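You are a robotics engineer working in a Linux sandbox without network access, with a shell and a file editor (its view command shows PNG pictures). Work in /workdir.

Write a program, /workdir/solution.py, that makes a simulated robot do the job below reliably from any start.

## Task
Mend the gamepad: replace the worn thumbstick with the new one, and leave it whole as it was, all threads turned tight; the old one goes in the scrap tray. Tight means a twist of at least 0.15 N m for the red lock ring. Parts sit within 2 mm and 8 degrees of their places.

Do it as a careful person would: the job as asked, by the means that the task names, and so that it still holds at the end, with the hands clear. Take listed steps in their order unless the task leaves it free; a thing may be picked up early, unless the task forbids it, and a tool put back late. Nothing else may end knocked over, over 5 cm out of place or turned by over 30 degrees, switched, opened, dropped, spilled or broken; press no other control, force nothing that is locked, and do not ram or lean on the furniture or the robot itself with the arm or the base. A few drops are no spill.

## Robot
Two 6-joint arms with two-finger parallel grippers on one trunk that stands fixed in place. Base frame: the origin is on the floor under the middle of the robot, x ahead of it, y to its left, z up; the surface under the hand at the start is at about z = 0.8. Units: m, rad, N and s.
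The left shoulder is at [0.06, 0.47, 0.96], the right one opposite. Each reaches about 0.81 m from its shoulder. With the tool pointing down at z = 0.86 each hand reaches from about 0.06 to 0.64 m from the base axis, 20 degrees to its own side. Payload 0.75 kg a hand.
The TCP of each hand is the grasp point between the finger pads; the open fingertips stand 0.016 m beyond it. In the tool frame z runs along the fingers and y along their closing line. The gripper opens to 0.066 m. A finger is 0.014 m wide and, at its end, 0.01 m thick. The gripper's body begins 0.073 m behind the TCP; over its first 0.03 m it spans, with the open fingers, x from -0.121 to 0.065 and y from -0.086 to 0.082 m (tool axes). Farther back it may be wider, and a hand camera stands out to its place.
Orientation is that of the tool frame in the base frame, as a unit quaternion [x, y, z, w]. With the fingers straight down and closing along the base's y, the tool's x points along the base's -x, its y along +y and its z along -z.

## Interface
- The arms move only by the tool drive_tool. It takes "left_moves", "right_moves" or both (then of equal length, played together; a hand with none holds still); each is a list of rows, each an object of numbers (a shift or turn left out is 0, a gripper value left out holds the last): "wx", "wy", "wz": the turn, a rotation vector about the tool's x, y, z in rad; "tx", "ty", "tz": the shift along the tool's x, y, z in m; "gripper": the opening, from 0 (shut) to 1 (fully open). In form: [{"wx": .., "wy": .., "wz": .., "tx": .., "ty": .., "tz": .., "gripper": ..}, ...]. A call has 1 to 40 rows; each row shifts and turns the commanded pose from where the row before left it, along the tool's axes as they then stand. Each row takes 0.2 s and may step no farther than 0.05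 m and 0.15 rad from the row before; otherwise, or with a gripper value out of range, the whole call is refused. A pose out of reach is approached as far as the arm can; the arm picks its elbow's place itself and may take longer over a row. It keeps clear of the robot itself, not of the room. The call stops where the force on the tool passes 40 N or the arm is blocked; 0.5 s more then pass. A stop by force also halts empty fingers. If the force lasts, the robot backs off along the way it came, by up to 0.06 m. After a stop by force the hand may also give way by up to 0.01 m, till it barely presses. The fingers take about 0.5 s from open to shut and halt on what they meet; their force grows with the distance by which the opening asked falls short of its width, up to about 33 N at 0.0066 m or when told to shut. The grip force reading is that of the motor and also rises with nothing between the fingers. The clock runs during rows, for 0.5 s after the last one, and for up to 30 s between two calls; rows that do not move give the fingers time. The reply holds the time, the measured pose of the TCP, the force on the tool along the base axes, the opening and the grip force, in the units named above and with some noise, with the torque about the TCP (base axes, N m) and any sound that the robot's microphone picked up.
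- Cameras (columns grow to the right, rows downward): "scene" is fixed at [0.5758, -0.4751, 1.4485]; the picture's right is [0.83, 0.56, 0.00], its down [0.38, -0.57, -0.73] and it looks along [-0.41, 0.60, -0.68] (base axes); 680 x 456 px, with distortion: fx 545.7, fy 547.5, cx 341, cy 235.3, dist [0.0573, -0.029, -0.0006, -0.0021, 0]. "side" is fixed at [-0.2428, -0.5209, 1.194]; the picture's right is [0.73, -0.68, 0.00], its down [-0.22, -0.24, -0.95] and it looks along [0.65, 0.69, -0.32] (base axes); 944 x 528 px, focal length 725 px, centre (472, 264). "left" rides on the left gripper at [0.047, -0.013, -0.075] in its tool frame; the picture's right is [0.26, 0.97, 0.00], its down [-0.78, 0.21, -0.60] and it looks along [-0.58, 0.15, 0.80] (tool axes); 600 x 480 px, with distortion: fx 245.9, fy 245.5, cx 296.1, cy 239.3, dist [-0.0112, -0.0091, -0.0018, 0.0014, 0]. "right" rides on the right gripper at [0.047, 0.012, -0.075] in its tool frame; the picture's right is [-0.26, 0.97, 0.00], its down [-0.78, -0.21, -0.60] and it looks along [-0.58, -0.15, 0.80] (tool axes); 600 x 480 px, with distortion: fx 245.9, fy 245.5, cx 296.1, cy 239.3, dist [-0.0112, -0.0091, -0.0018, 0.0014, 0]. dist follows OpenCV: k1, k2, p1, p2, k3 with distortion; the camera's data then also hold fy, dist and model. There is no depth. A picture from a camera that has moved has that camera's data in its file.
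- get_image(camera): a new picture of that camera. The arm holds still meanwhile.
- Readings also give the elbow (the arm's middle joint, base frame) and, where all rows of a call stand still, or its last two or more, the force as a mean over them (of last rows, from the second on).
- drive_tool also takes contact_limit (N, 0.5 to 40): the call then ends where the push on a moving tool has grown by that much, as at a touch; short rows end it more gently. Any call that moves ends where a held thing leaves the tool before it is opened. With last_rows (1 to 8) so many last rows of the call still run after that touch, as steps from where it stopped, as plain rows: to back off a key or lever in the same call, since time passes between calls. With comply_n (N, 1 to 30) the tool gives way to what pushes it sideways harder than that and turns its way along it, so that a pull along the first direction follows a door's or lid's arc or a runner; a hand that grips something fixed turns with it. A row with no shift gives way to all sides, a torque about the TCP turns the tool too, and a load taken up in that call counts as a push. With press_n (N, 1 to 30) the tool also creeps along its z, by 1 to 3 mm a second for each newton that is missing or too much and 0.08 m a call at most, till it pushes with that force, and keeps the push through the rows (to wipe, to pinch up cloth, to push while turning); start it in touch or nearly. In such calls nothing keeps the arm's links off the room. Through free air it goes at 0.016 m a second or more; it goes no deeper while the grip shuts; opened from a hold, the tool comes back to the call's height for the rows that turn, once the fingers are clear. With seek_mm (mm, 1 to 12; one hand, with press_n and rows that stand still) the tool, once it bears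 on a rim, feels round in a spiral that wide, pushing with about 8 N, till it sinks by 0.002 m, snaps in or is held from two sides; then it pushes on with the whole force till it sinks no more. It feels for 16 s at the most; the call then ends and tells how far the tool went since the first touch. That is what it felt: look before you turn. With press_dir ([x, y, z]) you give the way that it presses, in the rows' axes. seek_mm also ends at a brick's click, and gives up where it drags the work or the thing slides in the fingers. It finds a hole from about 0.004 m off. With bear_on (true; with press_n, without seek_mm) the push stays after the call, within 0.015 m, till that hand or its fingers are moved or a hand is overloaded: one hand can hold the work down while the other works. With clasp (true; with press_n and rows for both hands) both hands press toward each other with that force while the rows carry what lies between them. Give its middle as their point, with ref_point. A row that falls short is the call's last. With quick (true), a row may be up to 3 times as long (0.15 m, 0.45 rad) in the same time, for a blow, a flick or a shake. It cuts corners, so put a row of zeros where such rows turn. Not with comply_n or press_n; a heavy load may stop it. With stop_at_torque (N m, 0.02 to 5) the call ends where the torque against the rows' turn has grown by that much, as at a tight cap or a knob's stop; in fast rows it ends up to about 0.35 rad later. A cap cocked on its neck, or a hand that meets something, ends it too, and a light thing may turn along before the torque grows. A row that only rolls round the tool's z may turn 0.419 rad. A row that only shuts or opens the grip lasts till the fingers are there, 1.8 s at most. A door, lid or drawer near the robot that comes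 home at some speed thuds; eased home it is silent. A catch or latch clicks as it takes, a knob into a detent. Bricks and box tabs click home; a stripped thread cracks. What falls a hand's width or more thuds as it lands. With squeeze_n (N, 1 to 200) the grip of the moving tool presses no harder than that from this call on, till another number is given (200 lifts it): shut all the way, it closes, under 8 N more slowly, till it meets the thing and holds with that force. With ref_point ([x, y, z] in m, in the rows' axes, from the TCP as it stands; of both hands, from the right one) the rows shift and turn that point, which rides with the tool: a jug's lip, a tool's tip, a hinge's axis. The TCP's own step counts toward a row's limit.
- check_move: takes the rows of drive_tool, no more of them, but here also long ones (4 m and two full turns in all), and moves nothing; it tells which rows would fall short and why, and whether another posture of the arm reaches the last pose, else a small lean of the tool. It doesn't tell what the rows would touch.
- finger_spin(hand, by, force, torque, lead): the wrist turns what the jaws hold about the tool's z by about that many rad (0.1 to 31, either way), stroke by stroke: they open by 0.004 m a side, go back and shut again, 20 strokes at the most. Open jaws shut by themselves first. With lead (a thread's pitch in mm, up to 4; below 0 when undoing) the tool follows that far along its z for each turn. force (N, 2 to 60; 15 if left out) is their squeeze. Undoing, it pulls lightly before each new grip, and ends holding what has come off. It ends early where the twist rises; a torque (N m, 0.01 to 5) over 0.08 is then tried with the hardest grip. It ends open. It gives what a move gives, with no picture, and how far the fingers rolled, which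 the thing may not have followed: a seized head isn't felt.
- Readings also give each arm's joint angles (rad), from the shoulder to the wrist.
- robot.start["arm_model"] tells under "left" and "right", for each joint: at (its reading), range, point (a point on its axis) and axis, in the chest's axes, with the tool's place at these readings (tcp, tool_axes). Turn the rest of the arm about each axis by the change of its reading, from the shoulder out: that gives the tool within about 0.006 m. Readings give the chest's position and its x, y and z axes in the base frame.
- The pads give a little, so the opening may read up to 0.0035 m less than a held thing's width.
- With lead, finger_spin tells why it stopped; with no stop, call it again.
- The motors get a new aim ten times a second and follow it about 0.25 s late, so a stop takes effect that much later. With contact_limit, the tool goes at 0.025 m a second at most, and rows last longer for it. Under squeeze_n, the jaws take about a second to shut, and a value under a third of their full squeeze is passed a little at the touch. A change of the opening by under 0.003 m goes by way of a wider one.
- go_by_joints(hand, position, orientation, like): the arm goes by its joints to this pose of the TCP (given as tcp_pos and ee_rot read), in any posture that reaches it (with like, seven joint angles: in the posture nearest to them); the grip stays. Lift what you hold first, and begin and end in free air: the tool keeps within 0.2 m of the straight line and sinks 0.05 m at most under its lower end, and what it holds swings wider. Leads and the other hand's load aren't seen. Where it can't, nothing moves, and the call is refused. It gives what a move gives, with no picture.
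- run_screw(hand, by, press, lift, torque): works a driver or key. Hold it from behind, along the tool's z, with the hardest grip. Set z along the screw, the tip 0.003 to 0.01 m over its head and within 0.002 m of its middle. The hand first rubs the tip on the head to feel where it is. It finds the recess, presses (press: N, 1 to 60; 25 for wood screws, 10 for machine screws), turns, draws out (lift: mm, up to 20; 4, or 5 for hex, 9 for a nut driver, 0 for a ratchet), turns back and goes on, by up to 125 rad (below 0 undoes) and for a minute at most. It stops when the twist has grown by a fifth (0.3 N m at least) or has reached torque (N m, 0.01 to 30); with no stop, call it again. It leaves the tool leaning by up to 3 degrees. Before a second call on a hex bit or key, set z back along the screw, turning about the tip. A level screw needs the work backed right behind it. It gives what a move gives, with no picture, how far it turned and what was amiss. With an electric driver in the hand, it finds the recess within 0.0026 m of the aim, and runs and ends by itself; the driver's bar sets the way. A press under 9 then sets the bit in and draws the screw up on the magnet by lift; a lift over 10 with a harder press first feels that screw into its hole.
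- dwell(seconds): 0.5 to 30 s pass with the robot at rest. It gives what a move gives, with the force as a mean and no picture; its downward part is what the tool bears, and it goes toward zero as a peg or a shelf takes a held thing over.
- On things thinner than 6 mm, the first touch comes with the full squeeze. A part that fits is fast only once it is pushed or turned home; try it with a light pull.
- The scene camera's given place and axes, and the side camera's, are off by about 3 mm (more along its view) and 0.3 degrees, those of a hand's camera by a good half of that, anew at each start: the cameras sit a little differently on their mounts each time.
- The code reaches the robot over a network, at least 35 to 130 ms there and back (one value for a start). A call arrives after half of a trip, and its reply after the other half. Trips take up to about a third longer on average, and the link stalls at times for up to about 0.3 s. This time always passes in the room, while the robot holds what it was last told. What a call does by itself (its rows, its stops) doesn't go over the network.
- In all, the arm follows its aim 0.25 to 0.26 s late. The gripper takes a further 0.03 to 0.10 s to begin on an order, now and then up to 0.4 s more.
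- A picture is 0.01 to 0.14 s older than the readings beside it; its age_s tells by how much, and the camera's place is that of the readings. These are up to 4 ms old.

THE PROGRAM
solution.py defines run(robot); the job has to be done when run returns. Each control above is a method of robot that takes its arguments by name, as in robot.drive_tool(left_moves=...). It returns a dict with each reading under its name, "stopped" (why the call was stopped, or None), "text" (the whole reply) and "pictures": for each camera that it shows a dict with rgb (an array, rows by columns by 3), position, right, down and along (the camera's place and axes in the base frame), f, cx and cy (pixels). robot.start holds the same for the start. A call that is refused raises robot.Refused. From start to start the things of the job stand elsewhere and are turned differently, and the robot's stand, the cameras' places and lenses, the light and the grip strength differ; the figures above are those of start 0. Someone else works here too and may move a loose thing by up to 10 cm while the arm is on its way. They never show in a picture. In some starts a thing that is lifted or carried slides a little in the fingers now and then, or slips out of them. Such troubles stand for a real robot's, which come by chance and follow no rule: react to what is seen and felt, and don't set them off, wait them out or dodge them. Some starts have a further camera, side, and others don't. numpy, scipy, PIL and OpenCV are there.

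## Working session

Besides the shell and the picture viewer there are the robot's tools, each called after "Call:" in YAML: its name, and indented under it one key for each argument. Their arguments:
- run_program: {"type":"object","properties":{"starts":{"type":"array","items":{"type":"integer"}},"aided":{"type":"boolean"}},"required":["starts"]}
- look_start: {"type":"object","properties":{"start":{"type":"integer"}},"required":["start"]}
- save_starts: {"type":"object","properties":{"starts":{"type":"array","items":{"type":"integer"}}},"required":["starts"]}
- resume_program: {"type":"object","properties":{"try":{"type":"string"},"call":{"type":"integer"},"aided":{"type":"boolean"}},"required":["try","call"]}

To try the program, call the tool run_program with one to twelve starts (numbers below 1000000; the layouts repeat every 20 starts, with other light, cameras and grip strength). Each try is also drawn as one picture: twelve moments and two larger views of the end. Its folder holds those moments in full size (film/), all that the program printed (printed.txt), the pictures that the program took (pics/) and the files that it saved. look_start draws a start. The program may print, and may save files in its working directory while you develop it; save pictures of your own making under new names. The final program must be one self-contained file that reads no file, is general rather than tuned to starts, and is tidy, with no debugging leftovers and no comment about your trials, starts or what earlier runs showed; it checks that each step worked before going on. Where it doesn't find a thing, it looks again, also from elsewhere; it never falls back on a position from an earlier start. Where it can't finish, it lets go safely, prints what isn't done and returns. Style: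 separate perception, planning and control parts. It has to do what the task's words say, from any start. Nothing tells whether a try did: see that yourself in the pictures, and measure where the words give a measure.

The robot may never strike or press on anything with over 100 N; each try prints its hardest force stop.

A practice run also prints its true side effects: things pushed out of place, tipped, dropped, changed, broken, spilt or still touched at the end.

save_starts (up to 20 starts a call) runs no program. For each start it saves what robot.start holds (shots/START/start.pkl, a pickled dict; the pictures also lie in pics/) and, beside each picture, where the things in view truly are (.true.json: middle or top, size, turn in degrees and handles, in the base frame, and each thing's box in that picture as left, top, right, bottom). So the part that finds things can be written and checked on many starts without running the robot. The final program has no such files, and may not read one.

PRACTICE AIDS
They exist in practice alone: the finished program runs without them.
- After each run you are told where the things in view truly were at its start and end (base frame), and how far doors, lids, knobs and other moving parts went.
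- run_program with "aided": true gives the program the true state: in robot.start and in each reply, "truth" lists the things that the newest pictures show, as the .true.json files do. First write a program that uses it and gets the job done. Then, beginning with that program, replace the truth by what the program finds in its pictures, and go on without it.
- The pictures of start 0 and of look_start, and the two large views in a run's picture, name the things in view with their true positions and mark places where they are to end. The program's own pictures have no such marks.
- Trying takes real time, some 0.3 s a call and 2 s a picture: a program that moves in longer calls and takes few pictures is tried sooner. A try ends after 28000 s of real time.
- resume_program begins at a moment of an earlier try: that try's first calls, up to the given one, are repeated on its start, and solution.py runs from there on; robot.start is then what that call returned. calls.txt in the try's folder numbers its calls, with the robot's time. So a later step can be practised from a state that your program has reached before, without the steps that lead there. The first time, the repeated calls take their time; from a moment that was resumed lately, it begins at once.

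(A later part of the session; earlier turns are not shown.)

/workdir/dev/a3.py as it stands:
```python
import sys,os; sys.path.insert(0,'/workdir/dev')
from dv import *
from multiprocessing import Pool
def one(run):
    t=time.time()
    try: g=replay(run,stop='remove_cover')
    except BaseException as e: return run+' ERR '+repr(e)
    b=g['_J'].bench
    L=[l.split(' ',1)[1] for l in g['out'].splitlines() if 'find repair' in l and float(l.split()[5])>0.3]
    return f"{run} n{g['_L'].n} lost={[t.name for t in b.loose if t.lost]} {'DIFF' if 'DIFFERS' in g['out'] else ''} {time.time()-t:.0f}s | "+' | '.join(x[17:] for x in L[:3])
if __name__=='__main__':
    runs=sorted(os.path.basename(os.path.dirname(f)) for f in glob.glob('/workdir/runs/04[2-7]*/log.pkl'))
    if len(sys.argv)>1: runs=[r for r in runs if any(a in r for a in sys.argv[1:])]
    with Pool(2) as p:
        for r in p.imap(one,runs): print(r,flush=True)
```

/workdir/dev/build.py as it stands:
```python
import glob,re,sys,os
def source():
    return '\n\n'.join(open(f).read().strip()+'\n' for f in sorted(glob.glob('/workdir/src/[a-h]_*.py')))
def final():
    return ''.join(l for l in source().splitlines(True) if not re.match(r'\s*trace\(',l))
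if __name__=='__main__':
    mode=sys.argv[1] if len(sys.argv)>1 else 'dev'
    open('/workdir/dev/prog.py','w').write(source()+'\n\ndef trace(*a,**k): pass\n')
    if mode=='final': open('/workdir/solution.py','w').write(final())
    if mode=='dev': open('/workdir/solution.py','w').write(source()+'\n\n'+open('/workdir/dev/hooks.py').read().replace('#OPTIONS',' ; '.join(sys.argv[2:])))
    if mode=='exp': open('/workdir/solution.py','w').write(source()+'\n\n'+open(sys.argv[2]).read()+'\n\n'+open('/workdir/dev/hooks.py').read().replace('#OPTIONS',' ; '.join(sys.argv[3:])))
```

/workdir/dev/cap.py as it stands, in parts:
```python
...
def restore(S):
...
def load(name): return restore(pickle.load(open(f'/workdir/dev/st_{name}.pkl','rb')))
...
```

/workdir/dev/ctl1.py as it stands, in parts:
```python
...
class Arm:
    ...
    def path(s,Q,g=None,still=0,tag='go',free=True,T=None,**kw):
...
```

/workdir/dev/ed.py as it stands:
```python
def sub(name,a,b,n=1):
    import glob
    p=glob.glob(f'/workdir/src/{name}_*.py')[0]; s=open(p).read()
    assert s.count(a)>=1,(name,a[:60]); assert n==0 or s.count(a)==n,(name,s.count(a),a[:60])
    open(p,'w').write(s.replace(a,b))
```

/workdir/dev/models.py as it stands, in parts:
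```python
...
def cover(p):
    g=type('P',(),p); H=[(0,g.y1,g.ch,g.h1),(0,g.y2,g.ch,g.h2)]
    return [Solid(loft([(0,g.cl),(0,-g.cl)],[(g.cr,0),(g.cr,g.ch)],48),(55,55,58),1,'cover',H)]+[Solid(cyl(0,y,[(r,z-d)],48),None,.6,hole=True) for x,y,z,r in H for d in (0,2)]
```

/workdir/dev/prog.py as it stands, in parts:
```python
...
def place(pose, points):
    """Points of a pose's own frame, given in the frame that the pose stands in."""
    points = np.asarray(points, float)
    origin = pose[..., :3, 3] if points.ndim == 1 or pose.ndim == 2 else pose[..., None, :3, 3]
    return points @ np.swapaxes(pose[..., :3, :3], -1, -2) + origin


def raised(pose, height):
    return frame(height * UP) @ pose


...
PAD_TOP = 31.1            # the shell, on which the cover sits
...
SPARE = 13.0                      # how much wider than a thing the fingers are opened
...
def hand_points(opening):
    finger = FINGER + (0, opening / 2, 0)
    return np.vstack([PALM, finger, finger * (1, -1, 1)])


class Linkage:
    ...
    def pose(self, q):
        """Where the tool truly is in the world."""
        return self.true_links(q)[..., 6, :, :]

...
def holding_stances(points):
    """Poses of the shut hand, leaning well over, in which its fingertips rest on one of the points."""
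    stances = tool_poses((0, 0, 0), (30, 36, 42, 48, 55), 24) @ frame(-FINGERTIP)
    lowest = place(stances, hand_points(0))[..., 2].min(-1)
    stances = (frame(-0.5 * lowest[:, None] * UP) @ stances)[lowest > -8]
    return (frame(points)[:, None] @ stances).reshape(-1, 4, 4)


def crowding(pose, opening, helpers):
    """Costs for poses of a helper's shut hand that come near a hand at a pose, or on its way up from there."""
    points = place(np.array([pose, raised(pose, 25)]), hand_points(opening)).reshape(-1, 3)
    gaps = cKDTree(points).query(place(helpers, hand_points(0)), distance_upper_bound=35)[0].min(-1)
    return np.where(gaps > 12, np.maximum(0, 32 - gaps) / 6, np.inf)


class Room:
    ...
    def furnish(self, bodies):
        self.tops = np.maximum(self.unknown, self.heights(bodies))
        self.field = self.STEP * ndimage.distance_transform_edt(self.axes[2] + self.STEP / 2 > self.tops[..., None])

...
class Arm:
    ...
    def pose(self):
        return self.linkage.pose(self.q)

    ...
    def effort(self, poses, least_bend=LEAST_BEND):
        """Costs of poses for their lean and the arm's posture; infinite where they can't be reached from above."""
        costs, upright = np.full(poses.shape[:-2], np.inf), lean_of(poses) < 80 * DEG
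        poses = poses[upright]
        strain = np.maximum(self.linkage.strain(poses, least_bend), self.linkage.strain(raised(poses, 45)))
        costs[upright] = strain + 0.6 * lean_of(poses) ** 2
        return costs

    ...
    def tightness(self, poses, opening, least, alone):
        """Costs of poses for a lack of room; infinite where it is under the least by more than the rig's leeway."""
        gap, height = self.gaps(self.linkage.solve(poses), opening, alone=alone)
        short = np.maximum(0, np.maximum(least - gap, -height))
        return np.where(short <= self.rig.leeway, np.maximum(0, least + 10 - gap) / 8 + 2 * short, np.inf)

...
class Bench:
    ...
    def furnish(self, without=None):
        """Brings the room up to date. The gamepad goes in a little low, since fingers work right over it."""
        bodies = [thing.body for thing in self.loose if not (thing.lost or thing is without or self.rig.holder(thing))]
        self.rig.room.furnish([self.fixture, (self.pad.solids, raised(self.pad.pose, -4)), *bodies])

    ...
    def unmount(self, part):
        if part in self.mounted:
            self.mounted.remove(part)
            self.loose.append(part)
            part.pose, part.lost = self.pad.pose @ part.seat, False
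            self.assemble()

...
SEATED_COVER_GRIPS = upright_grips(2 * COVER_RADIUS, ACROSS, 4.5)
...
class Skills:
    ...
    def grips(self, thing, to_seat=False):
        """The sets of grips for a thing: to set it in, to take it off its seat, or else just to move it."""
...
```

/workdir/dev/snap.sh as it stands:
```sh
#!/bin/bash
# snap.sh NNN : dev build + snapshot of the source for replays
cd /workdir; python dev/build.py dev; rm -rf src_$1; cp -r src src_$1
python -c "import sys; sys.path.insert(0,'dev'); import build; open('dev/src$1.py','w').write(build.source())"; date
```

```bash
cd /workdir; cat > dev/a7.py <<'E'
import sys,os; sys.path.insert(0,'/workdir/dev')
from cap import *
names=['203','208','207','205','201','206'][int(sys.argv[1])::2]
for n in names:
    J=restore(pickle.load(open(f'/workdir/dev/states/{n}.pkl','rb')))[0]; b=J.bench; H=J.hands
    b.unmount(b.cover); b.furnish(); helper,puller=J.rig.right,J.rig.left
    takes=b.cover.pose@SEATED_COVER_GRIPS.poses; take=takes[puller.effort(takes).argmin()]
    for pt in [(-27,-61),(-27,61),(-36,-66),(-5,-66),(45,-30)]:
        poses=holding_stances([(*pt,PAD_TOP)])
        e=np.isfinite(helper.effort(raised(poses,-15))); poses=poses[e]
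        if not len(poses): print(n,pt,'none'); continue
        J.rig.leeway=0; t=np.isfinite(helper.tightness(poses,0,-4,alone=True)); J.rig.leeway=4; t4=np.isfinite(helper.tightness(poses,0,-4,alone=True))
        pts=place(np.array([take,raised(take,25)]),hand_points(51.7+13)).reshape(-1,3)
        gaps=cKDTree(pts).query(place(poses,hand_points(0)))[0].min(-1)
        print(n,pt,'reach',e.sum(),'room',t.sum(),t4.sum(),'crowd12',(gaps>12).sum(),'both',(t&(gaps>12)).sum(),'lee',(t4&(gaps>12)).sum(),'lee+crowd8',(t4&(gaps>8)).sum(),'best gap',gaps[t].max().round() if t.any() else 0,flush=True)
E
(OMP_NUM_THREADS=1 timeout 560 python dev/a7.py 0 > /tmp/o0 &  OMP_NUM_THREADS=1 timeout 560 python dev/a7.py 1 >/tmp/o1; wait); cat /tmp/o0 /tmp/o1
```

```text
203 (-27, -61) reach 258 room 221 239 crowd12 10 both 2 lee 6 lee+crowd8 19 best gap 21.0
203 (-27, 61) none
203 (-36, -66) reach 278 room 247 264 crowd12 38 both 29 lee 31 lee+crowd8 60 best gap 28.0
203 (-5, -66) reach 239 room 188 211 crowd12 18 both 1 lee 6 lee+crowd8 20 best gap 16.0
203 (45, -30) reach 18 room 2 7 crowd12 0 both 0 lee 0 lee+crowd8 0 best gap 2.0
207 (-27, -61) reach 288 room 171 186 crowd12 5 both 3 lee 4 lee+crowd8 6 best gap 27.0
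207 (-27, 61) reach 78 room 34 61 crowd12 0 both 0 lee 0 lee+crowd8 0 best gap 2.0
207 (-36, -66) reach 303 room 185 204 crowd12 14 both 9 lee 10 lee+crowd8 19 best gap 32.0
207 (-5, -66) reach 324 room 155 170 crowd12 15 both 1 lee 1 lee+crowd8 4 best gap 14.0
207 (45, -30) reach 293 room 73 136 crowd12 0 both 0 lee 0 lee+crowd8 0 best gap 3.0
201 (-27, -61) reach 326 room 175 197 crowd12 6 both 5 lee 5 lee+crowd8 7 best gap 27.0
201 (-27, 61) reach 192 room 96 139 crowd12 0 both 0 lee 0 lee+crowd8 0 best gap 2.0
201 (-36, -66) reach 324 room 189 210 crowd12 14 both 11 lee 12 lee+crowd8 20 best gap 25.0
201 (-5, -66) reach 376 room 173 187 crowd12 16 both 2 lee 5 lee+crowd8 9 best gap 25.0
201 (45, -30) reach 371 room 88 174 crowd12 0 both 0 lee 0 lee+crowd8 0 best gap 3.0
208 (-27, -61) reach 501 room 336 370 crowd12 7 both 3 lee 7 lee+crowd8 11 best gap 21.0
208 (-27, 61) reach 321 room 169 244 crowd12 0 both 0 lee 0 lee+crowd8 0 best gap 3.0
208 (-36, -66) reach 507 room 368 400 crowd12 16 both 10 lee 16 lee+crowd8 24 best gap 23.0
208 (-5, -66) reach 574 room 295 358 crowd12 18 both 6 lee 7 lee+crowd8 18 best gap 16.0
208 (45, -30) reach 508 room 114 242 crowd12 0 both 0 lee 0 lee+crowd8 0 best gap 3.0
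205 (-27, -61) reach 456 room 259 293 crowd12 5 both 4 lee 4 lee+crowd8 6 best gap 21.0
205 (-27, 61) reach 294 room 138 216 crowd12 0 both 0 lee 0 lee+crowd8 0 best gap 3.0
205 (-36, -66) reach 456 room 277 314 crowd12 12 both 7 lee 9 lee+crowd8 16 best gap 25.0
205 (-5, -66) reach 512 room 230 280 crowd12 18 both 5 lee 6 lee+crowd8 11 best gap 25.0
205 (45, -30) reach 497 room 104 223 crowd12 0 both 0 lee 0 lee+crowd8 0 best gap 2.0
206 (-27, -61) reach 680 room 471 529 crowd12 0 both 0 lee 0 lee+crowd8 0 best gap 7.0
206 (-27, 61) reach 401 room 238 321 crowd12 0 both 0 lee 0 lee+crowd8 0 best gap 7.0
206 (-36, -66) reach 697 room 518 564 crowd12 1 both 1 lee 1 lee+crowd8 2 best gap 16.0
206 (-5, -66) reach 688 room 361 449 crowd12 0 both 0 lee 0 lee+crowd8 0 best gap 5.0
206 (45, -30) reach 511 room 109 240 crowd12 0 both 0 lee 0 lee+crowd8 0 best gap 3.0
```

```bash
cd /workdir/dev; python - <<'E'
from ed import sub
sub('d','''def crowding(pose, opening, helpers):''','''def crowding(pose, opening, helpers, least):''')
sub('d','''np.where(gaps > 12, np.maximum''','''np.where(gaps > least, np.maximum''')
sub('g','''                    row[within] = costs[within] + crowding(take, grips.width + SPARE, poses[within])
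''','''                    near = crowding(take, grips.width + SPARE, poses[within], 12 - self.rig.leeway)
                    row[within] = costs[within] + near
''')
E
python build.py lib; python lint.py 120; cd ..; OMP_NUM_THREADS=1 timeout 570 python dev/a3.py 042_start214 044_start220 047_start267 045_start23 | cut -c1-200
```

```text
2098 lines; over 120: 0 over 130: 0
042_start214 n20 lost=[]  15s | 0.48 0.69 [  88.4 -206.2    0.9] h-0.5 s0.6 841
044_start220 n20 lost=[]  16s | 0.55 0.55 [  78.3 -212.6   -0.3] h-6.8 s0.3 729
045_start232 n20 lost=[]  12s | 0.66 0.68 [  96.2 -219.5   -0.3] h-0.3 s0.1 557
045_start233 n20 lost=[]  11s | 0.68 0.69 [  83.6 -223.5   -0.5] h6.1 s0.1 572
045_start234 n20 lost=[]  11s | 0.62 0.73 [  87.7 -206.1    0.8] h-0.6 s0.4 808
045_start235 n20 lost=[]  10s | 0.61 0.69 [  87.6 -219.8   -0.1] h-0.4 s0.1 768
045_start236 n20 lost=[]  20s | 0.49 0.78 [  83.6 -209.3   -0.1] h1.0 s0.1 399
045_start237 n20 lost=[]  12s | 0.55 0.72 [  89.6 -208.5   -0.1] h-3.0 s0.4 750
045_start238 n20 lost=[]  10s | 0.64 0.68 [  79.9 -220.5   -0.3] h0.7 s0.1 575
045_start239 n20 lost=[]  15s | 0.63 0.69 [  88.3 -222.    -0.3] h-2.7 s0.0 553
047_start267 n20 lost=[]  16s | 0.64 0.56 [  76.6 -215.7    0.3] h0.2 s0.1 232
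```

```bash
cd /workdir; dev/snap.sh 048
```

```text
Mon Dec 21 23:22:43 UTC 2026
```

Call:
run_program:
  starts: [257,267,268,269,270,271,272,273,274,275,276,277]
  aided: true

```text
start 257: the program ran to its end; ended at 786 s after 572 calls; force stops 0; side effects: none; picture: runs/048_start257/film.png
truly, at the start (base frame, m): new thumbstick middle [0.415, -0.062, 0.82], turned 47.0 degrees; red lock ring middle [0.313, 0.021, 0.835], turned -90.0 degrees; black oval cover middle [0.313, -0.005, 0.837], turned -90.0 degrees; worn thumbstick middle [0.313, 0.021, 0.836], turned -90.0 degrees; pad scrap top [0.282, -0.253, 0.804], turned -90.0 degrees; white gamepad middle [0.317, -0.005, 0.826], turned -90.0 degrees; white trackball middle [0.353, 0.219, 0.818], turned -110.0 degrees; blue parts tray middle [0.353, 0.219, 0.808], turned -110.0 degrees; repair card middle [0.404, -0.214, 0.85], turned -93.0 degrees; spare part block middle [0.275, -0.157, 0.806], turned -90.0 degrees; scrap tray middle [0.282, -0.253, 0.811], turned -90.0 degrees; kitchen scale tare button middle [0.514, 0.235, 0.819], slid to -0.0 (shut 0.0, open 0.002); grey resin ball cup middle [0.62, 0.12, 0.806], turned -90.0 degrees; steel parts dish middle [0.55, -0.23, 0.821], turned -90.0 degrees; cell tester key middle [0.638, -0.008, 0.818], slid to -0.0 (shut 0.0, open 0.002); sprung contact middle [0.669, 0.045, 0.824], slid to -0.0 (shut 0.0, open 0.005)
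truly, at the end (base frame, m): new thumbstick middle [0.313, 0.022, 0.836], turned 89.0 degrees; red lock ring middle [0.313, 0.021, 0.835], turned -83.0 degrees; black oval cover middle [0.313, -0.005, 0.837], turned -91.0 degrees; worn thumbstick middle [0.284, -0.238, 0.814], turned 79.0 degrees; pad scrap top [0.282, -0.252, 0.804], turned -90.0 degrees; scrap tray middle [0.282, -0.252, 0.811], turned -90.0 degrees; white trackball middle [0.353, 0.219, 0.818], turned -110.0 degrees; repair card middle [0.404, -0.214, 0.85], turned -93.0 degrees; blue parts tray middle [0.353, 0.219, 0.808], turned -110.0 degrees; spare part block middle [0.275, -0.157, 0.806], turned -90.0 degrees; right rear paddle middle [0.525, 0.497, 0.83], slid to -0.0 (shut 0.0, open 0.001); gamepad back shell middle [0.525, 0.537, 0.821], turned -90.0 degrees; kitchen scale tare button middle [0.514, 0.235, 0.819], slid to -0.0 (shut 0.0, open 0.002); left rear paddle middle [0.525, 0.577, 0.83], slid to -0.0 (shut 0.0, open 0.001); steel parts dish middle [0.55, -0.23, 0.821], turned -90.0 degrees; kitchen scale middle [0.6, 0.29, 0.809], turned -90.0 degrees
truly, parts that move: kitchen scale tare button slides from 0 (shut) to 2 (open) mm: -0 at the start, -0 to -0 on the way, -0 at the end; cell tester key slides from 0 (shut) to 2 (open) mm: -0 at the start, -0 to -0 on the way, -0 at the end; sprung contact slides from 0 (shut) to 5 (open) mm: -0 at the start, -0 to -0 on the way, -0 at the end; right rear paddle slides from 0 (shut) to 1 (open) mm: -0 at the start, -0 to -0 on the way, -0 at the end; left rear paddle slides from 0 (shut) to 1 (open) mm: -0 at the start, -0 to -0 on the way, -0 at the end
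screw ring tight: the lock ring is not seen where it was
The gamepad is mended.
calls 572 pics 90 real 1730 cpu 108 sim 785.9

start 267: the program ran to its end; ended at 771 s after 561 calls; force stops 0; side effects: none; picture: runs/048_start267/film.png
truly, at the start (base frame, m): new thumbstick middle [0.233, 0.085, 0.82], turned 49.0 degrees; red lock ring middle [0.313, 0.171, 0.835], turned -90.0 degrees; black oval cover middle [0.313, 0.145, 0.837], turned -90.0 degrees; worn thumbstick middle [0.313, 0.171, 0.836], turned -90.0 degrees; pad scrap top [0.282, -0.103, 0.804], turned -90.0 degrees; repair card middle [0.387, -0.072, 0.85], turned -90.0 degrees; spare part block middle [0.275, -0.007, 0.806], turned -90.0 degrees; scrap tray middle [0.282, -0.103, 0.811], turned -90.0 degrees; white gamepad middle [0.317, 0.145, 0.826], turned -90.0 degrees; white trackball middle [0.43, 0.261, 0.818], turned -87.0 degrees; blue parts tray middle [0.43, 0.261, 0.808], turned -87.0 degrees; kitchen scale tare button middle [0.514, 0.385, 0.819], slid to -0.0 (shut 0.0, open 0.002); steel parts dish middle [0.55, -0.08, 0.821], turned -90.0 degrees; grey resin ball cup middle [0.62, 0.27, 0.806], turned -90.0 degrees; white battery cell middle [0.629, 0.05, 0.807], turned -90.0 degrees; kitchen scale middle [0.6, 0.44, 0.809], turned -90.0 degrees
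truly, at the end (base frame, m): new thumbstick middle [0.313, 0.172, 0.836], turned 90.0 degrees; red lock ring middle [0.313, 0.172, 0.835], turned -163.0 degrees; black oval cover middle [0.312, 0.146, 0.837], turned -91.0 degrees; worn thumbstick middle [0.282, -0.097, 0.814], turned 96.0 degrees; pad scrap top [0.282, -0.101, 0.804], turned -90.0 degrees; white trackball middle [0.43, 0.261, 0.818], turned -87.0 degrees; blue parts tray middle [0.43, 0.261, 0.808], turned -87.0 degrees; white gamepad middle [0.316, 0.145, 0.826], turned -91.0 degrees; kitchen scale tare button middle [0.514, 0.385, 0.819], slid to -0.0 (shut 0.0, open 0.002); scrap tray middle [0.282, -0.101, 0.811], turned -90.0 degrees; repair card middle [0.387, -0.072, 0.85], turned -90.0 degrees; kitchen scale middle [0.6, 0.44, 0.809], turned -90.0 degrees
truly, parts that move: kitchen scale tare button slides from 0 (shut) to 2 (open) mm: -0 at the start, -0 to -0 on the way, -0 at the end; cell tester key slides from 0 (shut) to 2 (open) mm: -0 at the start, -0 to -0 on the way, -0 at the end; sprung contact slides from 0 (shut) to 5 (open) mm: -0 at the start, -0 to -0 on the way, -0 at the end; top drawer slides from 0 (shut) to 315 (open) mm: 0 at the start, 0 to 0 on the way, 0 at the end
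The gamepad is mended.
calls 561 pics 87 real 1630 cpu 90 sim 771.1

start 268: the program ran to its end; ended at 831 s after 594 calls; force stops 0; side effects: none; picture: runs/048_start268/film.png
truly, at the start (base frame, m): new thumbstick middle [0.255, -0.1, 0.825], turned -80.0 degrees; red lock ring middle [0.313, 0.071, 0.835], turned -90.0 degrees; black oval cover middle [0.313, 0.045, 0.837], turned -90.0 degrees; worn thumbstick middle [0.313, 0.071, 0.836], turned -90.0 degrees; pad scrap top [0.282, -0.203, 0.804], turned -90.0 degrees; white gamepad middle [0.317, 0.045, 0.826], turned -90.0 degrees; white trackball middle [0.361, 0.188, 0.818], turned -103.0 degrees; blue parts tray middle [0.361, 0.188, 0.808], turned -103.0 degrees; spare part block middle [0.255, -0.1, 0.806], turned -80.0 degrees; repair card middle [0.404, -0.16, 0.85], turned -90.0 degrees; scrap tray middle [0.282, -0.203, 0.811], turned -90.0 degrees; kitchen scale tare button middle [0.514, 0.285, 0.819], slid to -0.0 (shut 0.0, open 0.002); steel parts dish middle [0.55, -0.18, 0.821], turned -90.0 degrees
truly, at the end (base frame, m): new thumbstick middle [0.313, 0.071, 0.836], turned -91.0 degrees; red lock ring middle [0.313, 0.071, 0.835], turned 109.0 degrees; black oval cover middle [0.313, 0.045, 0.837], turned -89.0 degrees; worn thumbstick middle [0.281, -0.188, 0.814], turned 85.0 degrees; pad scrap top [0.284, -0.201, 0.804], turned -90.0 degrees; scrap tray middle [0.284, -0.201, 0.811], turned -90.0 degrees; white trackball middle [0.361, 0.188, 0.818], turned -103.0 degrees; blue parts tray middle [0.361, 0.188, 0.808], turned -103.0 degrees; repair card middle [0.404, -0.16, 0.85], turned -90.0 degrees; spare part block middle [0.254, -0.099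, 0.806], turned -80.0 degrees; right rear paddle middle [0.525, 0.546, 0.83], slid to -0.0 (shut 0.0, open 0.001); gamepad back shell middle [0.525, 0.587, 0.821], turned -90.0 degrees; left rear paddle middle [0.525, 0.627, 0.83], slid to -0.0 (shut 0.0, open 0.001); kitchen scale middle [0.6, 0.34, 0.809], turned -90.0 degrees; white gamepad middle [0.317, 0.045, 0.826], turned -90.0 degrees; steel parts dish middle [0.55, -0.18, 0.821], turned -90.0 degrees
truly, parts that move: kitchen scale tare button slides from 0 (shut) to 2 (open) mm: -0 at the start, -0 to -0 on the way, -0 at the end; right rear paddle slides from 0 (shut) to 1 (open) mm: -0 at the start, -0 to -0 on the way, -0 at the end; left rear paddle slides from 0 (shut) to 1 (open) mm: -0 at the start, -0 to -0 on the way, -0 at the end; cell tester key slides from 0 (shut) to 2 (open) mm: -0 at the start, -0 to -0 on the way, -0 at the end; sprung contact slides from 0 (shut) to 5 (open) mm: -0 at the start, -0 to -0 on the way, -0 at the end
The gamepad is mended.
calls 594 pics 86 real 1775 cpu 101 sim 830.6

start 269: the program ran to its end; ended at 750 s after 572 calls; force stops 0; side effects: none; picture: runs/048_start269/film.png
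truly, at the start (base frame, m): new thumbstick middle [0.384, 0.223, 0.82], turned 54.0 degrees; red lock ring middle [0.363, 0.121, 0.835], turned -90.0 degrees; black oval cover middle [0.363, 0.095, 0.837], turned -90.0 degrees; worn thumbstick middle [0.363, 0.121, 0.836], turned -90.0 degrees; pad scrap top [0.332, -0.153, 0.804], turned -90.0 degrees; repair card middle [0.445, -0.109, 0.85], turned -85.0 degrees; spare part block middle [0.325, -0.057, 0.806], turned -90.0 degrees; scrap tray middle [0.332, -0.153, 0.811], turned -90.0 degrees; white gamepad middle [0.367, 0.095, 0.826], turned -90.0 degrees; white trackball middle [0.362, 0.292, 0.818], turned -102.0 degrees; blue parts tray middle [0.362, 0.292, 0.808], turned -102.0 degrees; steel parts dish middle [0.6, -0.13, 0.821], turned -90.0 degrees; kitchen scale tare button middle [0.564, 0.335, 0.819], slid to -0.0 (shut 0.0, open 0.002); white battery cell middle [0.679, 0.0, 0.807], turned -90.0 degrees; kitchen scale middle [0.65, 0.39, 0.809], turned -90.0 degrees; grey resin ball cup middle [0.67, 0.22, 0.806], turned -90.0 degrees
truly, at the end (base frame, m): new thumbstick middle [0.363, 0.122, 0.836], turned 89.0 degrees; red lock ring middle [0.363, 0.121, 0.835], turned 177.0 degrees; black oval cover middle [0.362, 0.095, 0.837], turned -91.0 degrees; worn thumbstick middle [0.333, -0.136, 0.814], turned 90.0 degrees; pad scrap top [0.334, -0.152, 0.804], turned -90.0 degrees; white trackball middle [0.362, 0.292, 0.818], turned -102.0 degrees; blue parts tray middle [0.362, 0.292, 0.808], turned -102.0 degrees; scrap tray middle [0.334, -0.152, 0.811], turned -90.0 degrees; white gamepad middle [0.366, 0.095, 0.826], turned -91.0 degrees; kitchen scale tare button middle [0.564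, 0.335, 0.819], slid to -0.0 (shut 0.0, open 0.002); repair card middle [0.445, -0.109, 0.85], turned -85.0 degrees; spare part block middle [0.325, -0.057, 0.806], turned -90.0 degrees
truly, parts that move: kitchen scale tare button slides from 0 (shut) to 2 (open) mm: -0 at the start, -0 to -0 on the way, -0 at the end; cell tester key slides from 0 (shut) to 2 (open) mm: -0 at the start, -0 to -0 on the way, -0 at the end; sprung contact slides from 0 (shut) to 5 (open) mm: -0 at the start, -0 to -0 on the way, -0 at the end; curing time dial turns from 0 (shut) to 180 (open) degrees: 0 at the start, 0 to 0 on the way, 0 at the end
scrap worn stick: the scrap tray is not seen where it was
The gamepad is mended.
calls 572 pics 94 real 1598 cpu 96 sim 749.8

start 270: the program ran to its end; ended at 801 s after 600 calls; force stops 0; side effects: none; picture: runs/048_start270/film.png
truly, at the start (base frame, m): new thumbstick middle [0.247, -0.018, 0.82], turned 125.0 degrees; red lock ring middle [0.313, 0.121, 0.835], turned -90.0 degrees; black oval cover middle [0.313, 0.095, 0.837], turned -90.0 degrees; worn thumbstick middle [0.313, 0.121, 0.836], turned -90.0 degrees; pad scrap top [0.282, -0.153, 0.804], turned -90.0 degrees; white gamepad middle [0.317, 0.095, 0.826], turned -90.0 degrees; spare part block middle [0.275, -0.057, 0.806], turned -90.0 degrees; scrap tray middle [0.282, -0.153, 0.811], turned -90.0 degrees; repair card middle [0.407, -0.112, 0.85], turned -92.0 degrees; white trackball middle [0.44, 0.185, 0.818], turned -114.0 degrees; blue parts tray middle [0.44, 0.185, 0.808], turned -114.0 degrees; kitchen scale tare button middle [0.514, 0.335, 0.819], slid to -0.0 (shut 0.0, open 0.002); steel parts dish middle [0.55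, -0.13, 0.821], turned -90.0 degrees; grey resin ball cup middle [0.62, 0.22, 0.806], turned -90.0 degrees; cell tester key middle [0.638, 0.092, 0.818], slid to -0.0 (shut 0.0, open 0.002); sprung contact middle [0.669, 0.145, 0.824], slid to -0.0 (shut 0.0, open 0.005)
truly, at the end (base frame, m): new thumbstick middle [0.313, 0.121, 0.836], turned 90.0 degrees; red lock ring middle [0.313, 0.121, 0.835], turned 150.0 degrees; black oval cover middle [0.313, 0.095, 0.837], turned -91.0 degrees; worn thumbstick middle [0.271, -0.141, 0.814], turned 122.0 degrees; pad scrap top [0.282, -0.153, 0.804], turned -90.0 degrees; scrap tray middle [0.282, -0.153, 0.811], turned -90.0 degrees; kitchen scale tare button middle [0.514, 0.335, 0.819], slid to -0.0 (shut 0.0, open 0.002); white trackball middle [0.44, 0.185, 0.818], turned -114.0 degrees; blue parts tray middle [0.44, 0.185, 0.808], turned -114.0 degrees; white gamepad middle [0.317, 0.094, 0.826], turned -91.0 degrees; repair card middle [0.407, -0.112, 0.85], turned -92.0 degrees; spare part block middle [0.275, -0.057, 0.806], turned -90.0 degrees; kitchen scale middle [0.6, 0.39, 0.809], turned -90.0 degrees; gamepad back shell middle [0.525, 0.637, 0.821], turned -90.0 degrees
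truly, parts that move: kitchen scale tare button slides from 0 (shut) to 2 (open) mm: -0 at the start, -0 to -0 on the way, -0 at the end; cell tester key slides from 0 (shut) to 2 (open) mm: -0 at the start, -0 to -0 on the way, -0 at the end; sprung contact slides from 0 (shut) to 5 (open) mm: -0 at the start, -0 to -0 on the way, -0 at the end
The gamepad is mended.
calls 600 pics 90 real 1697 cpu 86 sim 800.8

start 271: the program ran to its end; ended at 822 s after 634 calls; force stops 0; side effects: none; picture: runs/048_start271/film.png
truly, at the start (base frame, m): new thumbstick middle [0.549, 0.056, 0.82], turned -82.0 degrees; red lock ring middle [0.413, 0.121, 0.835], turned -90.0 degrees; black oval cover middle [0.413, 0.095, 0.837], turned -90.0 degrees; worn thumbstick middle [0.413, 0.121, 0.836], turned -90.0 degrees; pad scrap top [0.382, -0.153, 0.804], turned -90.0 degrees; spare part block middle [0.375, -0.057, 0.806], turned -90.0 degrees; scrap tray middle [0.382, -0.153, 0.811], turned -90.0 degrees; white gamepad middle [0.417, 0.095, 0.826], turned -90.0 degrees; repair card middle [0.501, -0.117, 0.85], turned -84.0 degrees; white trackball middle [0.517, 0.282, 0.818], turned -56.0 degrees; blue parts tray middle [0.517, 0.282, 0.808], turned -56.0 degrees
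truly, at the end (base frame, m): new thumbstick middle [0.413, 0.121, 0.836], turned -90.0 degrees; red lock ring middle [0.413, 0.121, 0.835], turned 87.0 degrees; black oval cover middle [0.412, 0.095, 0.837], turned -92.0 degrees; worn thumbstick middle [0.369, -0.146, 0.814], turned 113.0 degrees; pad scrap top [0.383, -0.152, 0.804], turned -90.0 degrees; scrap tray middle [0.383, -0.152, 0.811], turned -90.0 degrees; white trackball middle [0.517, 0.282, 0.818], turned -56.0 degrees; blue parts tray middle [0.517, 0.282, 0.808], turned -56.0 degrees; white gamepad middle [0.416, 0.095, 0.826], turned -92.0 degrees; repair card middle [0.501, -0.117, 0.85], turned -84.0 degrees; spare part block middle [0.375, -0.057, 0.806], turned -90.0 degrees
truly, parts that move: kitchen scale tare button slides from 0 (shut) to 2 (open) mm: -0 at the start, -0 to -0 on the way, -0 at the end; cell tester key slides from 0 (shut) to 2 (open) mm: -0 at the start, -0 to -0 on the way, -0 at the end; sprung contact slides from 0 (shut) to 5 (open) mm: -0 at the start, -0 to -0 on the way, -0 at the end; top drawer slides from 0 (shut) to 315 (open) mm: 0 at the start, 0 to 0 on the way, 0 at the end
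The gamepad is mended.
calls 634 pics 89 real 1753 cpu 83 sim 822.1

start 272: the program ran to its end; ended at 852 s after 614 calls; force stops 0; side effects: none; picture: runs/048_start272/film.png
truly, at the start (base frame, m): new thumbstick middle [0.215, -0.159, 0.82], turned 134.0 degrees; red lock ring middle [0.313, 0.071, 0.835], turned -90.0 degrees; black oval cover middle [0.313, 0.045, 0.837], turned -90.0 degrees; worn thumbstick middle [0.313, 0.071, 0.836], turned -90.0 degrees; pad scrap top [0.282, -0.203, 0.804], turned -90.0 degrees; repair card middle [0.411, -0.175, 0.85], turned -90.0 degrees; scrap tray middle [0.282, -0.203, 0.811], turned -90.0 degrees; spare part block middle [0.275, -0.107, 0.806], turned -90.0 degrees; steel parts dish middle [0.55, -0.18, 0.821], turned -90.0 degrees; white gamepad middle [0.317, 0.045, 0.826], turned -90.0 degrees; white trackball middle [0.401, 0.234, 0.818], turned -105.0 degrees; blue parts tray middle [0.401, 0.234, 0.808], turned -105.0 degrees; white battery cell middle [0.629, -0.05, 0.807], turned -90.0 degrees; lab beaker middle [0.71, -0.195, 0.847], turned -90.0 degrees; purple battery cell middle [0.659, -0.05, 0.807], turned -90.0 degrees; green battery cell middle [0.689, -0.05, 0.807], turned -90.0 degrees
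truly, at the end (base frame, m): new thumbstick middle [0.313, 0.071, 0.836], turned 87.0 degrees; red lock ring middle [0.313, 0.071, 0.835], turned 167.0 degrees; black oval cover middle [0.313, 0.045, 0.837], turned -91.0 degrees; worn thumbstick middle [0.287, -0.192, 0.814], turned 93.0 degrees; pad scrap top [0.282, -0.202, 0.804], turned -90.0 degrees; scrap tray middle [0.282, -0.202, 0.811], turned -90.0 degrees; white trackball middle [0.401, 0.234, 0.818], turned -105.0 degrees; blue parts tray middle [0.401, 0.234, 0.808], turned -105.0 degrees; repair card middle [0.411, -0.175, 0.85], turned -90.0 degrees; spare part block middle [0.275, -0.107, 0.806], turned -90.0 degrees; kitchen scale tare button middle [0.514, 0.285, 0.819], slid to -0.0 (shut 0.0, open 0.002); kitchen scale middle [0.6, 0.34, 0.809], turned -90.0 degrees; white gamepad middle [0.317, 0.045, 0.826], turned -91.0 degrees; steel parts dish middle [0.55, -0.18, 0.821], turned -90.0 degrees
truly, parts that move: kitchen scale tare button slides from 0 (shut) to 2 (open) mm: -0 at the start, -0 to -0 on the way, -0 at the end; cell tester key slides from 0 (shut) to 2 (open) mm: -0 at the start, -0 to -0 on the way, -0 at the end; left rear paddle slides from 0 (shut) to 1 (open) mm: -0 at the start, -0 to -0 on the way, -0 at the end; sprung contact slides from 0 (shut) to 5 (open) mm: -0 at the start, -0 to -0 on the way, -0 at the end; top drawer slides from 0 (shut) to 315 (open) mm: 0 at the start, 0 to 0 on the way, 0 at the end
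screw ring tight: the lock ring is not seen where it was
The gamepad is mended.
calls 614 pics 101 real 1809 cpu 108 sim 852.2

start 273: the program ran to its end; ended at 860 s after 615 calls; force stops 0; side effects: none; picture: runs/048_start273/film.png
truly, at the start (base frame, m): new thumbstick middle [0.376, 0.123, 0.82], turned 174.0 degrees; red lock ring middle [0.313, 0.021, 0.835], turned -90.0 degrees; black oval cover middle [0.313, -0.005, 0.837], turned -90.0 degrees; worn thumbstick middle [0.313, 0.021, 0.836], turned -90.0 degrees; pad scrap top [0.282, -0.253, 0.804], turned -90.0 degrees; repair card middle [0.399, -0.228, 0.85], turned -84.0 degrees; spare part block middle [0.275, -0.157, 0.806], turned -90.0 degrees; white gamepad middle [0.317, -0.005, 0.826], turned -90.0 degrees; scrap tray middle [0.282, -0.253, 0.811], turned -90.0 degrees; white trackball middle [0.44, 0.081, 0.818], turned -87.0 degrees; blue parts tray middle [0.44, 0.081, 0.808], turned -87.0 degrees; steel parts dish middle [0.55, -0.23, 0.821], turned -90.0 degrees; kitchen scale tare button middle [0.514, 0.235, 0.819], slid to -0.0 (shut 0.0, open 0.002); white battery cell middle [0.629, -0.1, 0.807], turned -90.0 degrees; cell tester key middle [0.638, -0.008, 0.818], slid to -0.0 (shut 0.0, open 0.002); purple battery cell middle [0.659, -0.1, 0.807], turned -90.0 degrees
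truly, at the end (base frame, m): new thumbstick middle [0.312, 0.022, 0.836], turned -87.0 degrees; red lock ring middle [0.312, 0.022, 0.835], turned 150.0 degrees; black oval cover middle [0.313, -0.004, 0.837], turned -88.0 degrees; worn thumbstick middle [0.279, -0.241, 0.814], turned 95.0 degrees; pad scrap top [0.283, -0.252, 0.804], turned -90.0 degrees; scrap tray middle [0.283, -0.252, 0.811], turned -90.0 degrees; repair card middle [0.399, -0.228, 0.85], turned -84.0 degrees; spare part block middle [0.275, -0.157, 0.806], turned -90.0 degrees; kitchen scale tare button middle [0.514, 0.235, 0.819], slid to -0.0 (shut 0.0, open 0.002); steel parts dish middle [0.55, -0.23, 0.821], turned -90.0 degrees; white trackball middle [0.44, 0.081, 0.818], turned -87.0 degrees; kitchen scale middle [0.6, 0.29, 0.809], turned -90.0 degrees; blue parts tray middle [0.44, 0.081, 0.808], turned -87.0 degrees
truly, parts that move: kitchen scale tare button slides from 0 (shut) to 2 (open) mm: -0 at the start, -0 to -0 on the way, -0 at the end; cell tester key slides from 0 (shut) to 2 (open) mm: -0 at the start, -0 to -0 on the way, -0 at the end; left rear paddle slides from 0 (shut) to 1 (open) mm: -0 at the start, -0 to -0 on the way, -0 at the end; sprung contact slides from 0 (shut) to 5 (open) mm: -0 at the start, -0 to -0 on the way, -0 at the end
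plug in new stick: the new thumbstick is not seen where it was
plug in new stick: no hand can take the new thumbstick to its place
The gamepad is mended.
calls 615 pics 98 real 1810 cpu 130 sim 859.8

start 274: the program ran to its end; ended at 745 s after 558 calls; force stops 0; side effects: none; picture: runs/048_start274/film.png
truly, at the start (base frame, m): new thumbstick middle [0.267, 0.079, 0.82], turned 32.0 degrees; red lock ring middle [0.363, 0.221, 0.835], turned -90.0 degrees; black oval cover middle [0.363, 0.195, 0.837], turned -90.0 degrees; worn thumbstick middle [0.363, 0.221, 0.836], turned -90.0 degrees; pad scrap top [0.332, -0.053, 0.804], turned -90.0 degrees; repair card middle [0.452, -0.012, 0.85], turned -91.0 degrees; scrap tray middle [0.332, -0.053, 0.811], turned -90.0 degrees; spare part block middle [0.325, 0.043, 0.806], turned -90.0 degrees; white gamepad middle [0.367, 0.195, 0.826], turned -90.0 degrees; white trackball middle [0.383, 0.401, 0.818], turned -115.0 degrees; steel parts dish middle [0.6, -0.03, 0.821], turned -90.0 degrees; blue parts tray middle [0.383, 0.401, 0.808], turned -115.0 degrees; kitchen scale tare button middle [0.564, 0.435, 0.819], slid to -0.0 (shut 0.0, open 0.002); white battery cell middle [0.679, 0.1, 0.807], turned -90.0 degrees; kitchen scale middle [0.65, 0.49, 0.809], turned -90.0 degrees; purple battery cell middle [0.709, 0.1, 0.807], turned -90.0 degrees
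truly, at the end (base frame, m): new thumbstick middle [0.363, 0.222, 0.836], turned 90.0 degrees; red lock ring middle [0.363, 0.222, 0.835], turned -172.0 degrees; black oval cover middle [0.363, 0.196, 0.837], turned -91.0 degrees; worn thumbstick middle [0.332, -0.066, 0.814], turned 90.0 degrees; pad scrap top [0.332, -0.054, 0.804], turned -90.0 degrees; white trackball middle [0.383, 0.401, 0.818], turned -115.0 degrees; blue parts tray middle [0.383, 0.401, 0.808], turned -115.0 degrees; white gamepad middle [0.367, 0.195, 0.826], turned -91.0 degrees; kitchen scale tare button middle [0.564, 0.435, 0.819], slid to -0.0 (shut 0.0, open 0.002); scrap tray middle [0.332, -0.054, 0.811], turned -90.0 degrees; spare part block middle [0.325, 0.043, 0.806], turned -90.0 degrees
truly, parts that move: kitchen scale tare button slides from 0 (shut) to 2 (open) mm: -0 at the start, -0 to -0 on the way, -0 at the end; cell tester key slides from 0 (shut) to 2 (open) mm: -0 at the start, -0 to -0 on the way, -0 at the end; sprung contact slides from 0 (shut) to 5 (open) mm: -0 at the start, -0 to -0 on the way, -0 at the end; top drawer slides from 0 (shut) to 315 (open) mm: 0 at the start, 0 to 0 on the way, 0 at the end; second drawer slides from 0 (shut) to 315 (open) mm: 0 at the start, 0 to 0 on the way, 0 at the end
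The gamepad is mended.
calls 558 pics 86 real 1544 cpu 69 sim 744.8

start 275: the program ran to its end; ended at 874 s after 657 calls; force stops 0; side effects: none; picture: runs/048_start275/film.png
truly, at the start (base frame, m): new thumbstick middle [0.424, 0.042, 0.82], turned 56.0 degrees; red lock ring middle [0.313, 0.121, 0.835], turned -90.0 degrees; black oval cover middle [0.313, 0.095, 0.837], turned -90.0 degrees; worn thumbstick middle [0.313, 0.121, 0.836], turned -90.0 degrees; pad scrap top [0.282, -0.153, 0.804], turned -90.0 degrees; repair card middle [0.402, -0.125, 0.85], turned -91.0 degrees; spare part block middle [0.275, -0.057, 0.806], turned -90.0 degrees; scrap tray middle [0.282, -0.153, 0.811], turned -90.0 degrees; white gamepad middle [0.317, 0.095, 0.826], turned -90.0 degrees; steel parts dish middle [0.55, -0.13, 0.821], turned -90.0 degrees; white trackball middle [0.39, 0.24, 0.818], turned -108.0 degrees; blue parts tray middle [0.39, 0.24, 0.808], turned -108.0 degrees; white battery cell middle [0.629, 0.0, 0.807], turned -90.0 degrees; kitchen scale tare button middle [0.514, 0.335, 0.819], slid to -0.0 (shut 0.0, open 0.002); purple battery cell middle [0.659, 0.0, 0.807], turned -90.0 degrees; cell tester key middle [0.638, 0.092, 0.818], slid to -0.0 (shut 0.0, open 0.002)
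truly, at the end (base frame, m): new thumbstick middle [0.313, 0.122, 0.836], turned 92.0 degrees; red lock ring middle [0.313, 0.122, 0.835], turned -135.0 degrees; black oval cover middle [0.313, 0.096, 0.837], turned -90.0 degrees; worn thumbstick middle [0.282, -0.156, 0.824], turned -89.0 degrees; pad scrap top [0.282, -0.153, 0.804], turned -90.0 degrees; white trackball middle [0.39, 0.24, 0.818], turned -108.0 degrees; blue parts tray middle [0.39, 0.24, 0.808], turned -108.0 degrees; scrap tray middle [0.282, -0.153, 0.811], turned -90.0 degrees; kitchen scale tare button middle [0.514, 0.335, 0.819], slid to -0.0 (shut 0.0, open 0.002); white gamepad middle [0.317, 0.096, 0.826], turned -90.0 degrees; repair card middle [0.402, -0.125, 0.85], turned -91.0 degrees; spare part block middle [0.275, -0.057, 0.806], turned -90.0 degrees; kitchen scale middle [0.6, 0.39, 0.809], turned -90.0 degrees; gamepad back shell middle [0.525, 0.637, 0.821], turned -90.0 degrees
truly, parts that move: kitchen scale tare button slides from 0 (shut) to 2 (open) mm: -0 at the start, -0 to -0 on the way, -0 at the end; cell tester key slides from 0 (shut) to 2 (open) mm: -0 at the start, -0 to -0 on the way, -0 at the end; sprung contact slides from 0 (shut) to 5 (open) mm: -0 at the start, -0 to -0 on the way, -0 at the end
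press cover on: the cover is not seen where it was
The gamepad is mended.
calls 657 pics 101 real 1837 cpu 107 sim 873.6

start 276: the program ran to its end; ended at 811 s after 608 calls; force stops 0; side effects: none; picture: runs/048_start276/film.png
truly, at the start (base frame, m): new thumbstick middle [0.361, -0.042, 0.81], turned -23.0 degrees; red lock ring middle [0.413, 0.171, 0.835], turned -90.0 degrees; black oval cover middle [0.413, 0.145, 0.837], turned -90.0 degrees; worn thumbstick middle [0.413, 0.171, 0.836], turned -90.0 degrees; pad scrap top [0.382, -0.105, 0.804], turned -89.0 degrees; white gamepad middle [0.417, 0.145, 0.826], turned -90.0 degrees; scrap tray middle [0.382, -0.105, 0.811], turned -89.0 degrees; spare part block middle [0.391, -0.003, 0.806], turned -111.0 degrees; repair card middle [0.499, -0.065, 0.85], turned -89.0 degrees; white trackball middle [0.541, 0.245, 0.818], turned -119.0 degrees; blue parts tray middle [0.541, 0.245, 0.808], turned -119.0 degrees; kitchen scale tare button middle [0.614, 0.385, 0.819], slid to -0.0 (shut 0.0, open 0.002)
truly, at the end (base frame, m): new thumbstick middle [0.413, 0.171, 0.836], turned 86.0 degrees; red lock ring middle [0.413, 0.171, 0.835], turned 172.0 degrees; black oval cover middle [0.412, 0.145, 0.837], turned -92.0 degrees; worn thumbstick middle [0.369, -0.105, 0.821], turned -85.0 degrees; pad scrap top [0.383, -0.108, 0.804], turned -89.0 degrees; white gamepad middle [0.416, 0.145, 0.826], turned -91.0 degrees; scrap tray middle [0.383, -0.108, 0.811], turned -89.0 degrees; white trackball middle [0.541, 0.245, 0.818], turned -119.0 degrees; blue parts tray middle [0.541, 0.245, 0.808], turned -119.0 degrees; kitchen scale tare button middle [0.614, 0.385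, 0.819], slid to -0.0 (shut 0.0, open 0.002)
truly, parts that move: kitchen scale tare button slides from 0 (shut) to 2 (open) mm: -0 at the start, -0 to -0 on the way, -0 at the end; cell tester key slides from 0 (shut) to 2 (open) mm: -0 at the start, -0 to -0 on the way, -0 at the end; sprung contact slides from 0 (shut) to 5 (open) mm: -0 at the start, -0 to -0 on the way, -0 at the end; top drawer slides from 0 (shut) to 315 (open) mm: 0 at the start, 0 to 0 on the way, 0 at the end
plug in new stick: no hand can take the new thumbstick to its place
The gamepad is mended.
calls 608 pics 98 real 1760 cpu 97 sim 810.9

start 277: the program ran to its end; ended at 291 s after 173 calls; force stops 10, the hardest at 46 N; side effects: pad body was pushed out of place; picture: runs/048_start277/film.png
truly, at the start (base frame, m): new thumbstick middle [0.415, -0.063, 0.82], turned 47.0 degrees; red lock ring middle [0.313, 0.021, 0.835], turned -90.0 degrees; black oval cover middle [0.313, -0.005, 0.837], turned -90.0 degrees; worn thumbstick middle [0.313, 0.021, 0.836], turned -90.0 degrees; pad scrap top [0.282, -0.253, 0.804], turned -90.0 degrees; repair card middle [0.404, -0.214, 0.85], turned -93.0 degrees; white gamepad middle [0.317, -0.005, 0.826], turned -90.0 degrees; scrap tray middle [0.282, -0.253, 0.811], turned -90.0 degrees; white trackball middle [0.353, 0.219, 0.818], turned -110.0 degrees; spare part block middle [0.275, -0.157, 0.806], turned -90.0 degrees; blue parts tray middle [0.353, 0.219, 0.808], turned -110.0 degrees; steel parts dish middle [0.55, -0.23, 0.821], turned -90.0 degrees; kitchen scale tare button middle [0.514, 0.235, 0.819], slid to -0.0 (shut 0.0, open 0.002); white battery cell middle [0.629, -0.1, 0.807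], turned -90.0 degrees; grey resin ball cup middle [0.62, 0.12, 0.806], turned -90.0 degrees; purple battery cell middle [0.659, -0.1, 0.807], turned -90.0 degrees
truly, at the end (base frame, m): new thumbstick middle [0.415, -0.063, 0.82], turned 47.0 degrees; red lock ring middle [0.433, 0.074, 0.837], turned -178.0 degrees; black oval cover middle [0.439, 0.096, 0.842], turned -95.0 degrees; worn thumbstick middle [0.434, 0.074, 0.838], turned -178.0 degrees; pad scrap top [0.282, -0.253, 0.804], turned -90.0 degrees; scrap tray middle [0.282, -0.253, 0.811], turned -90.0 degrees; white trackball middle [0.353, 0.219, 0.818], turned -110.0 degrees; blue parts tray middle [0.353, 0.219, 0.808], turned -110.0 degrees; repair card middle [0.404, -0.214, 0.85], turned -93.0 degrees; spare part block middle [0.275, -0.157, 0.806], turned -90.0 degrees; gamepad back shell middle [0.525, 0.537, 0.821], turned -90.0 degrees; kitchen scale tare button middle [0.514, 0.235, 0.819], slid to -0.0 (shut 0.0, open 0.002); left rear paddle middle [0.525, 0.577, 0.83], slid to -0.0 (shut 0.0, open 0.001); steel parts dish middle [0.55, -0.23, 0.821], turned -90.0 degrees; white gamepad middle [0.406, 0.069, 0.832], turned -178.0 degrees
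truly, parts that move: kitchen scale tare button slides from 0 (shut) to 2 (open) mm: -0 at the start, -0 to -0 on the way, -0 at the end; cell tester key slides from 0 (shut) to 2 (open) mm: -0 at the start, -0 to -0 on the way, -0 at the end; left rear paddle slides from 0 (shut) to 1 (open) mm: -0 at the start, -0 to -0 on the way, -0 at the end; sprung contact slides from 0 (shut) to 5 (open) mm: -0 at the start, -0 to -0 on the way, -0 at the end
remove cover: stopped in row 9 (left hand): the force on the tool passed its limit at 42 N (the readings are from after the stop); the commanded pose is now the measured one
remove cover: stopped in row 8 (left hand): the force on the tool passed its limit at 40 N (the readings are from after the stop); the commanded pose is now the measured one
remove cover: stopped in row 8 (left hand): the force on the tool passed its limit at 40 N (the readings are from after the stop); the commanded pose is now the measured one
remove cover: stopped in row 8 (left hand): the force on the tool passed its limit at 40 N (the readings are from after the stop); the commanded pose is now the measured one
remove cover: stopped in row 8 (left hand): the force on the tool passed its limit at 40 N (the readings are from after the stop); the commanded pose is now the measured one
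remove cover: stopped in row 7 (left hand): the force on the tool passed its limit at 45 N (the readings are from after the stop); the commanded pose is now the measured one
remove cover: stopped in row 8 (left hand): the force on the tool passed its limit at 46 N (the readings are from after the stop); the commanded pose is now the measured one
remove cover: stopped in row 7 (left hand): the force on the tool passed its limit at 40 N (the readings are from after the stop); the commanded pose is now the measured one
remove cover: stopped in row 8 (left hand): the force on the tool passed its limit at 40 N (the readings are from after the stop); the commanded pose is now the measured one
Not done: remove cover, remove ring, scrap worn stick, plug in new stick, screw ring tight, press cover on.
calls 173 pics 39 real 724 cpu 51 sim 290.5
```

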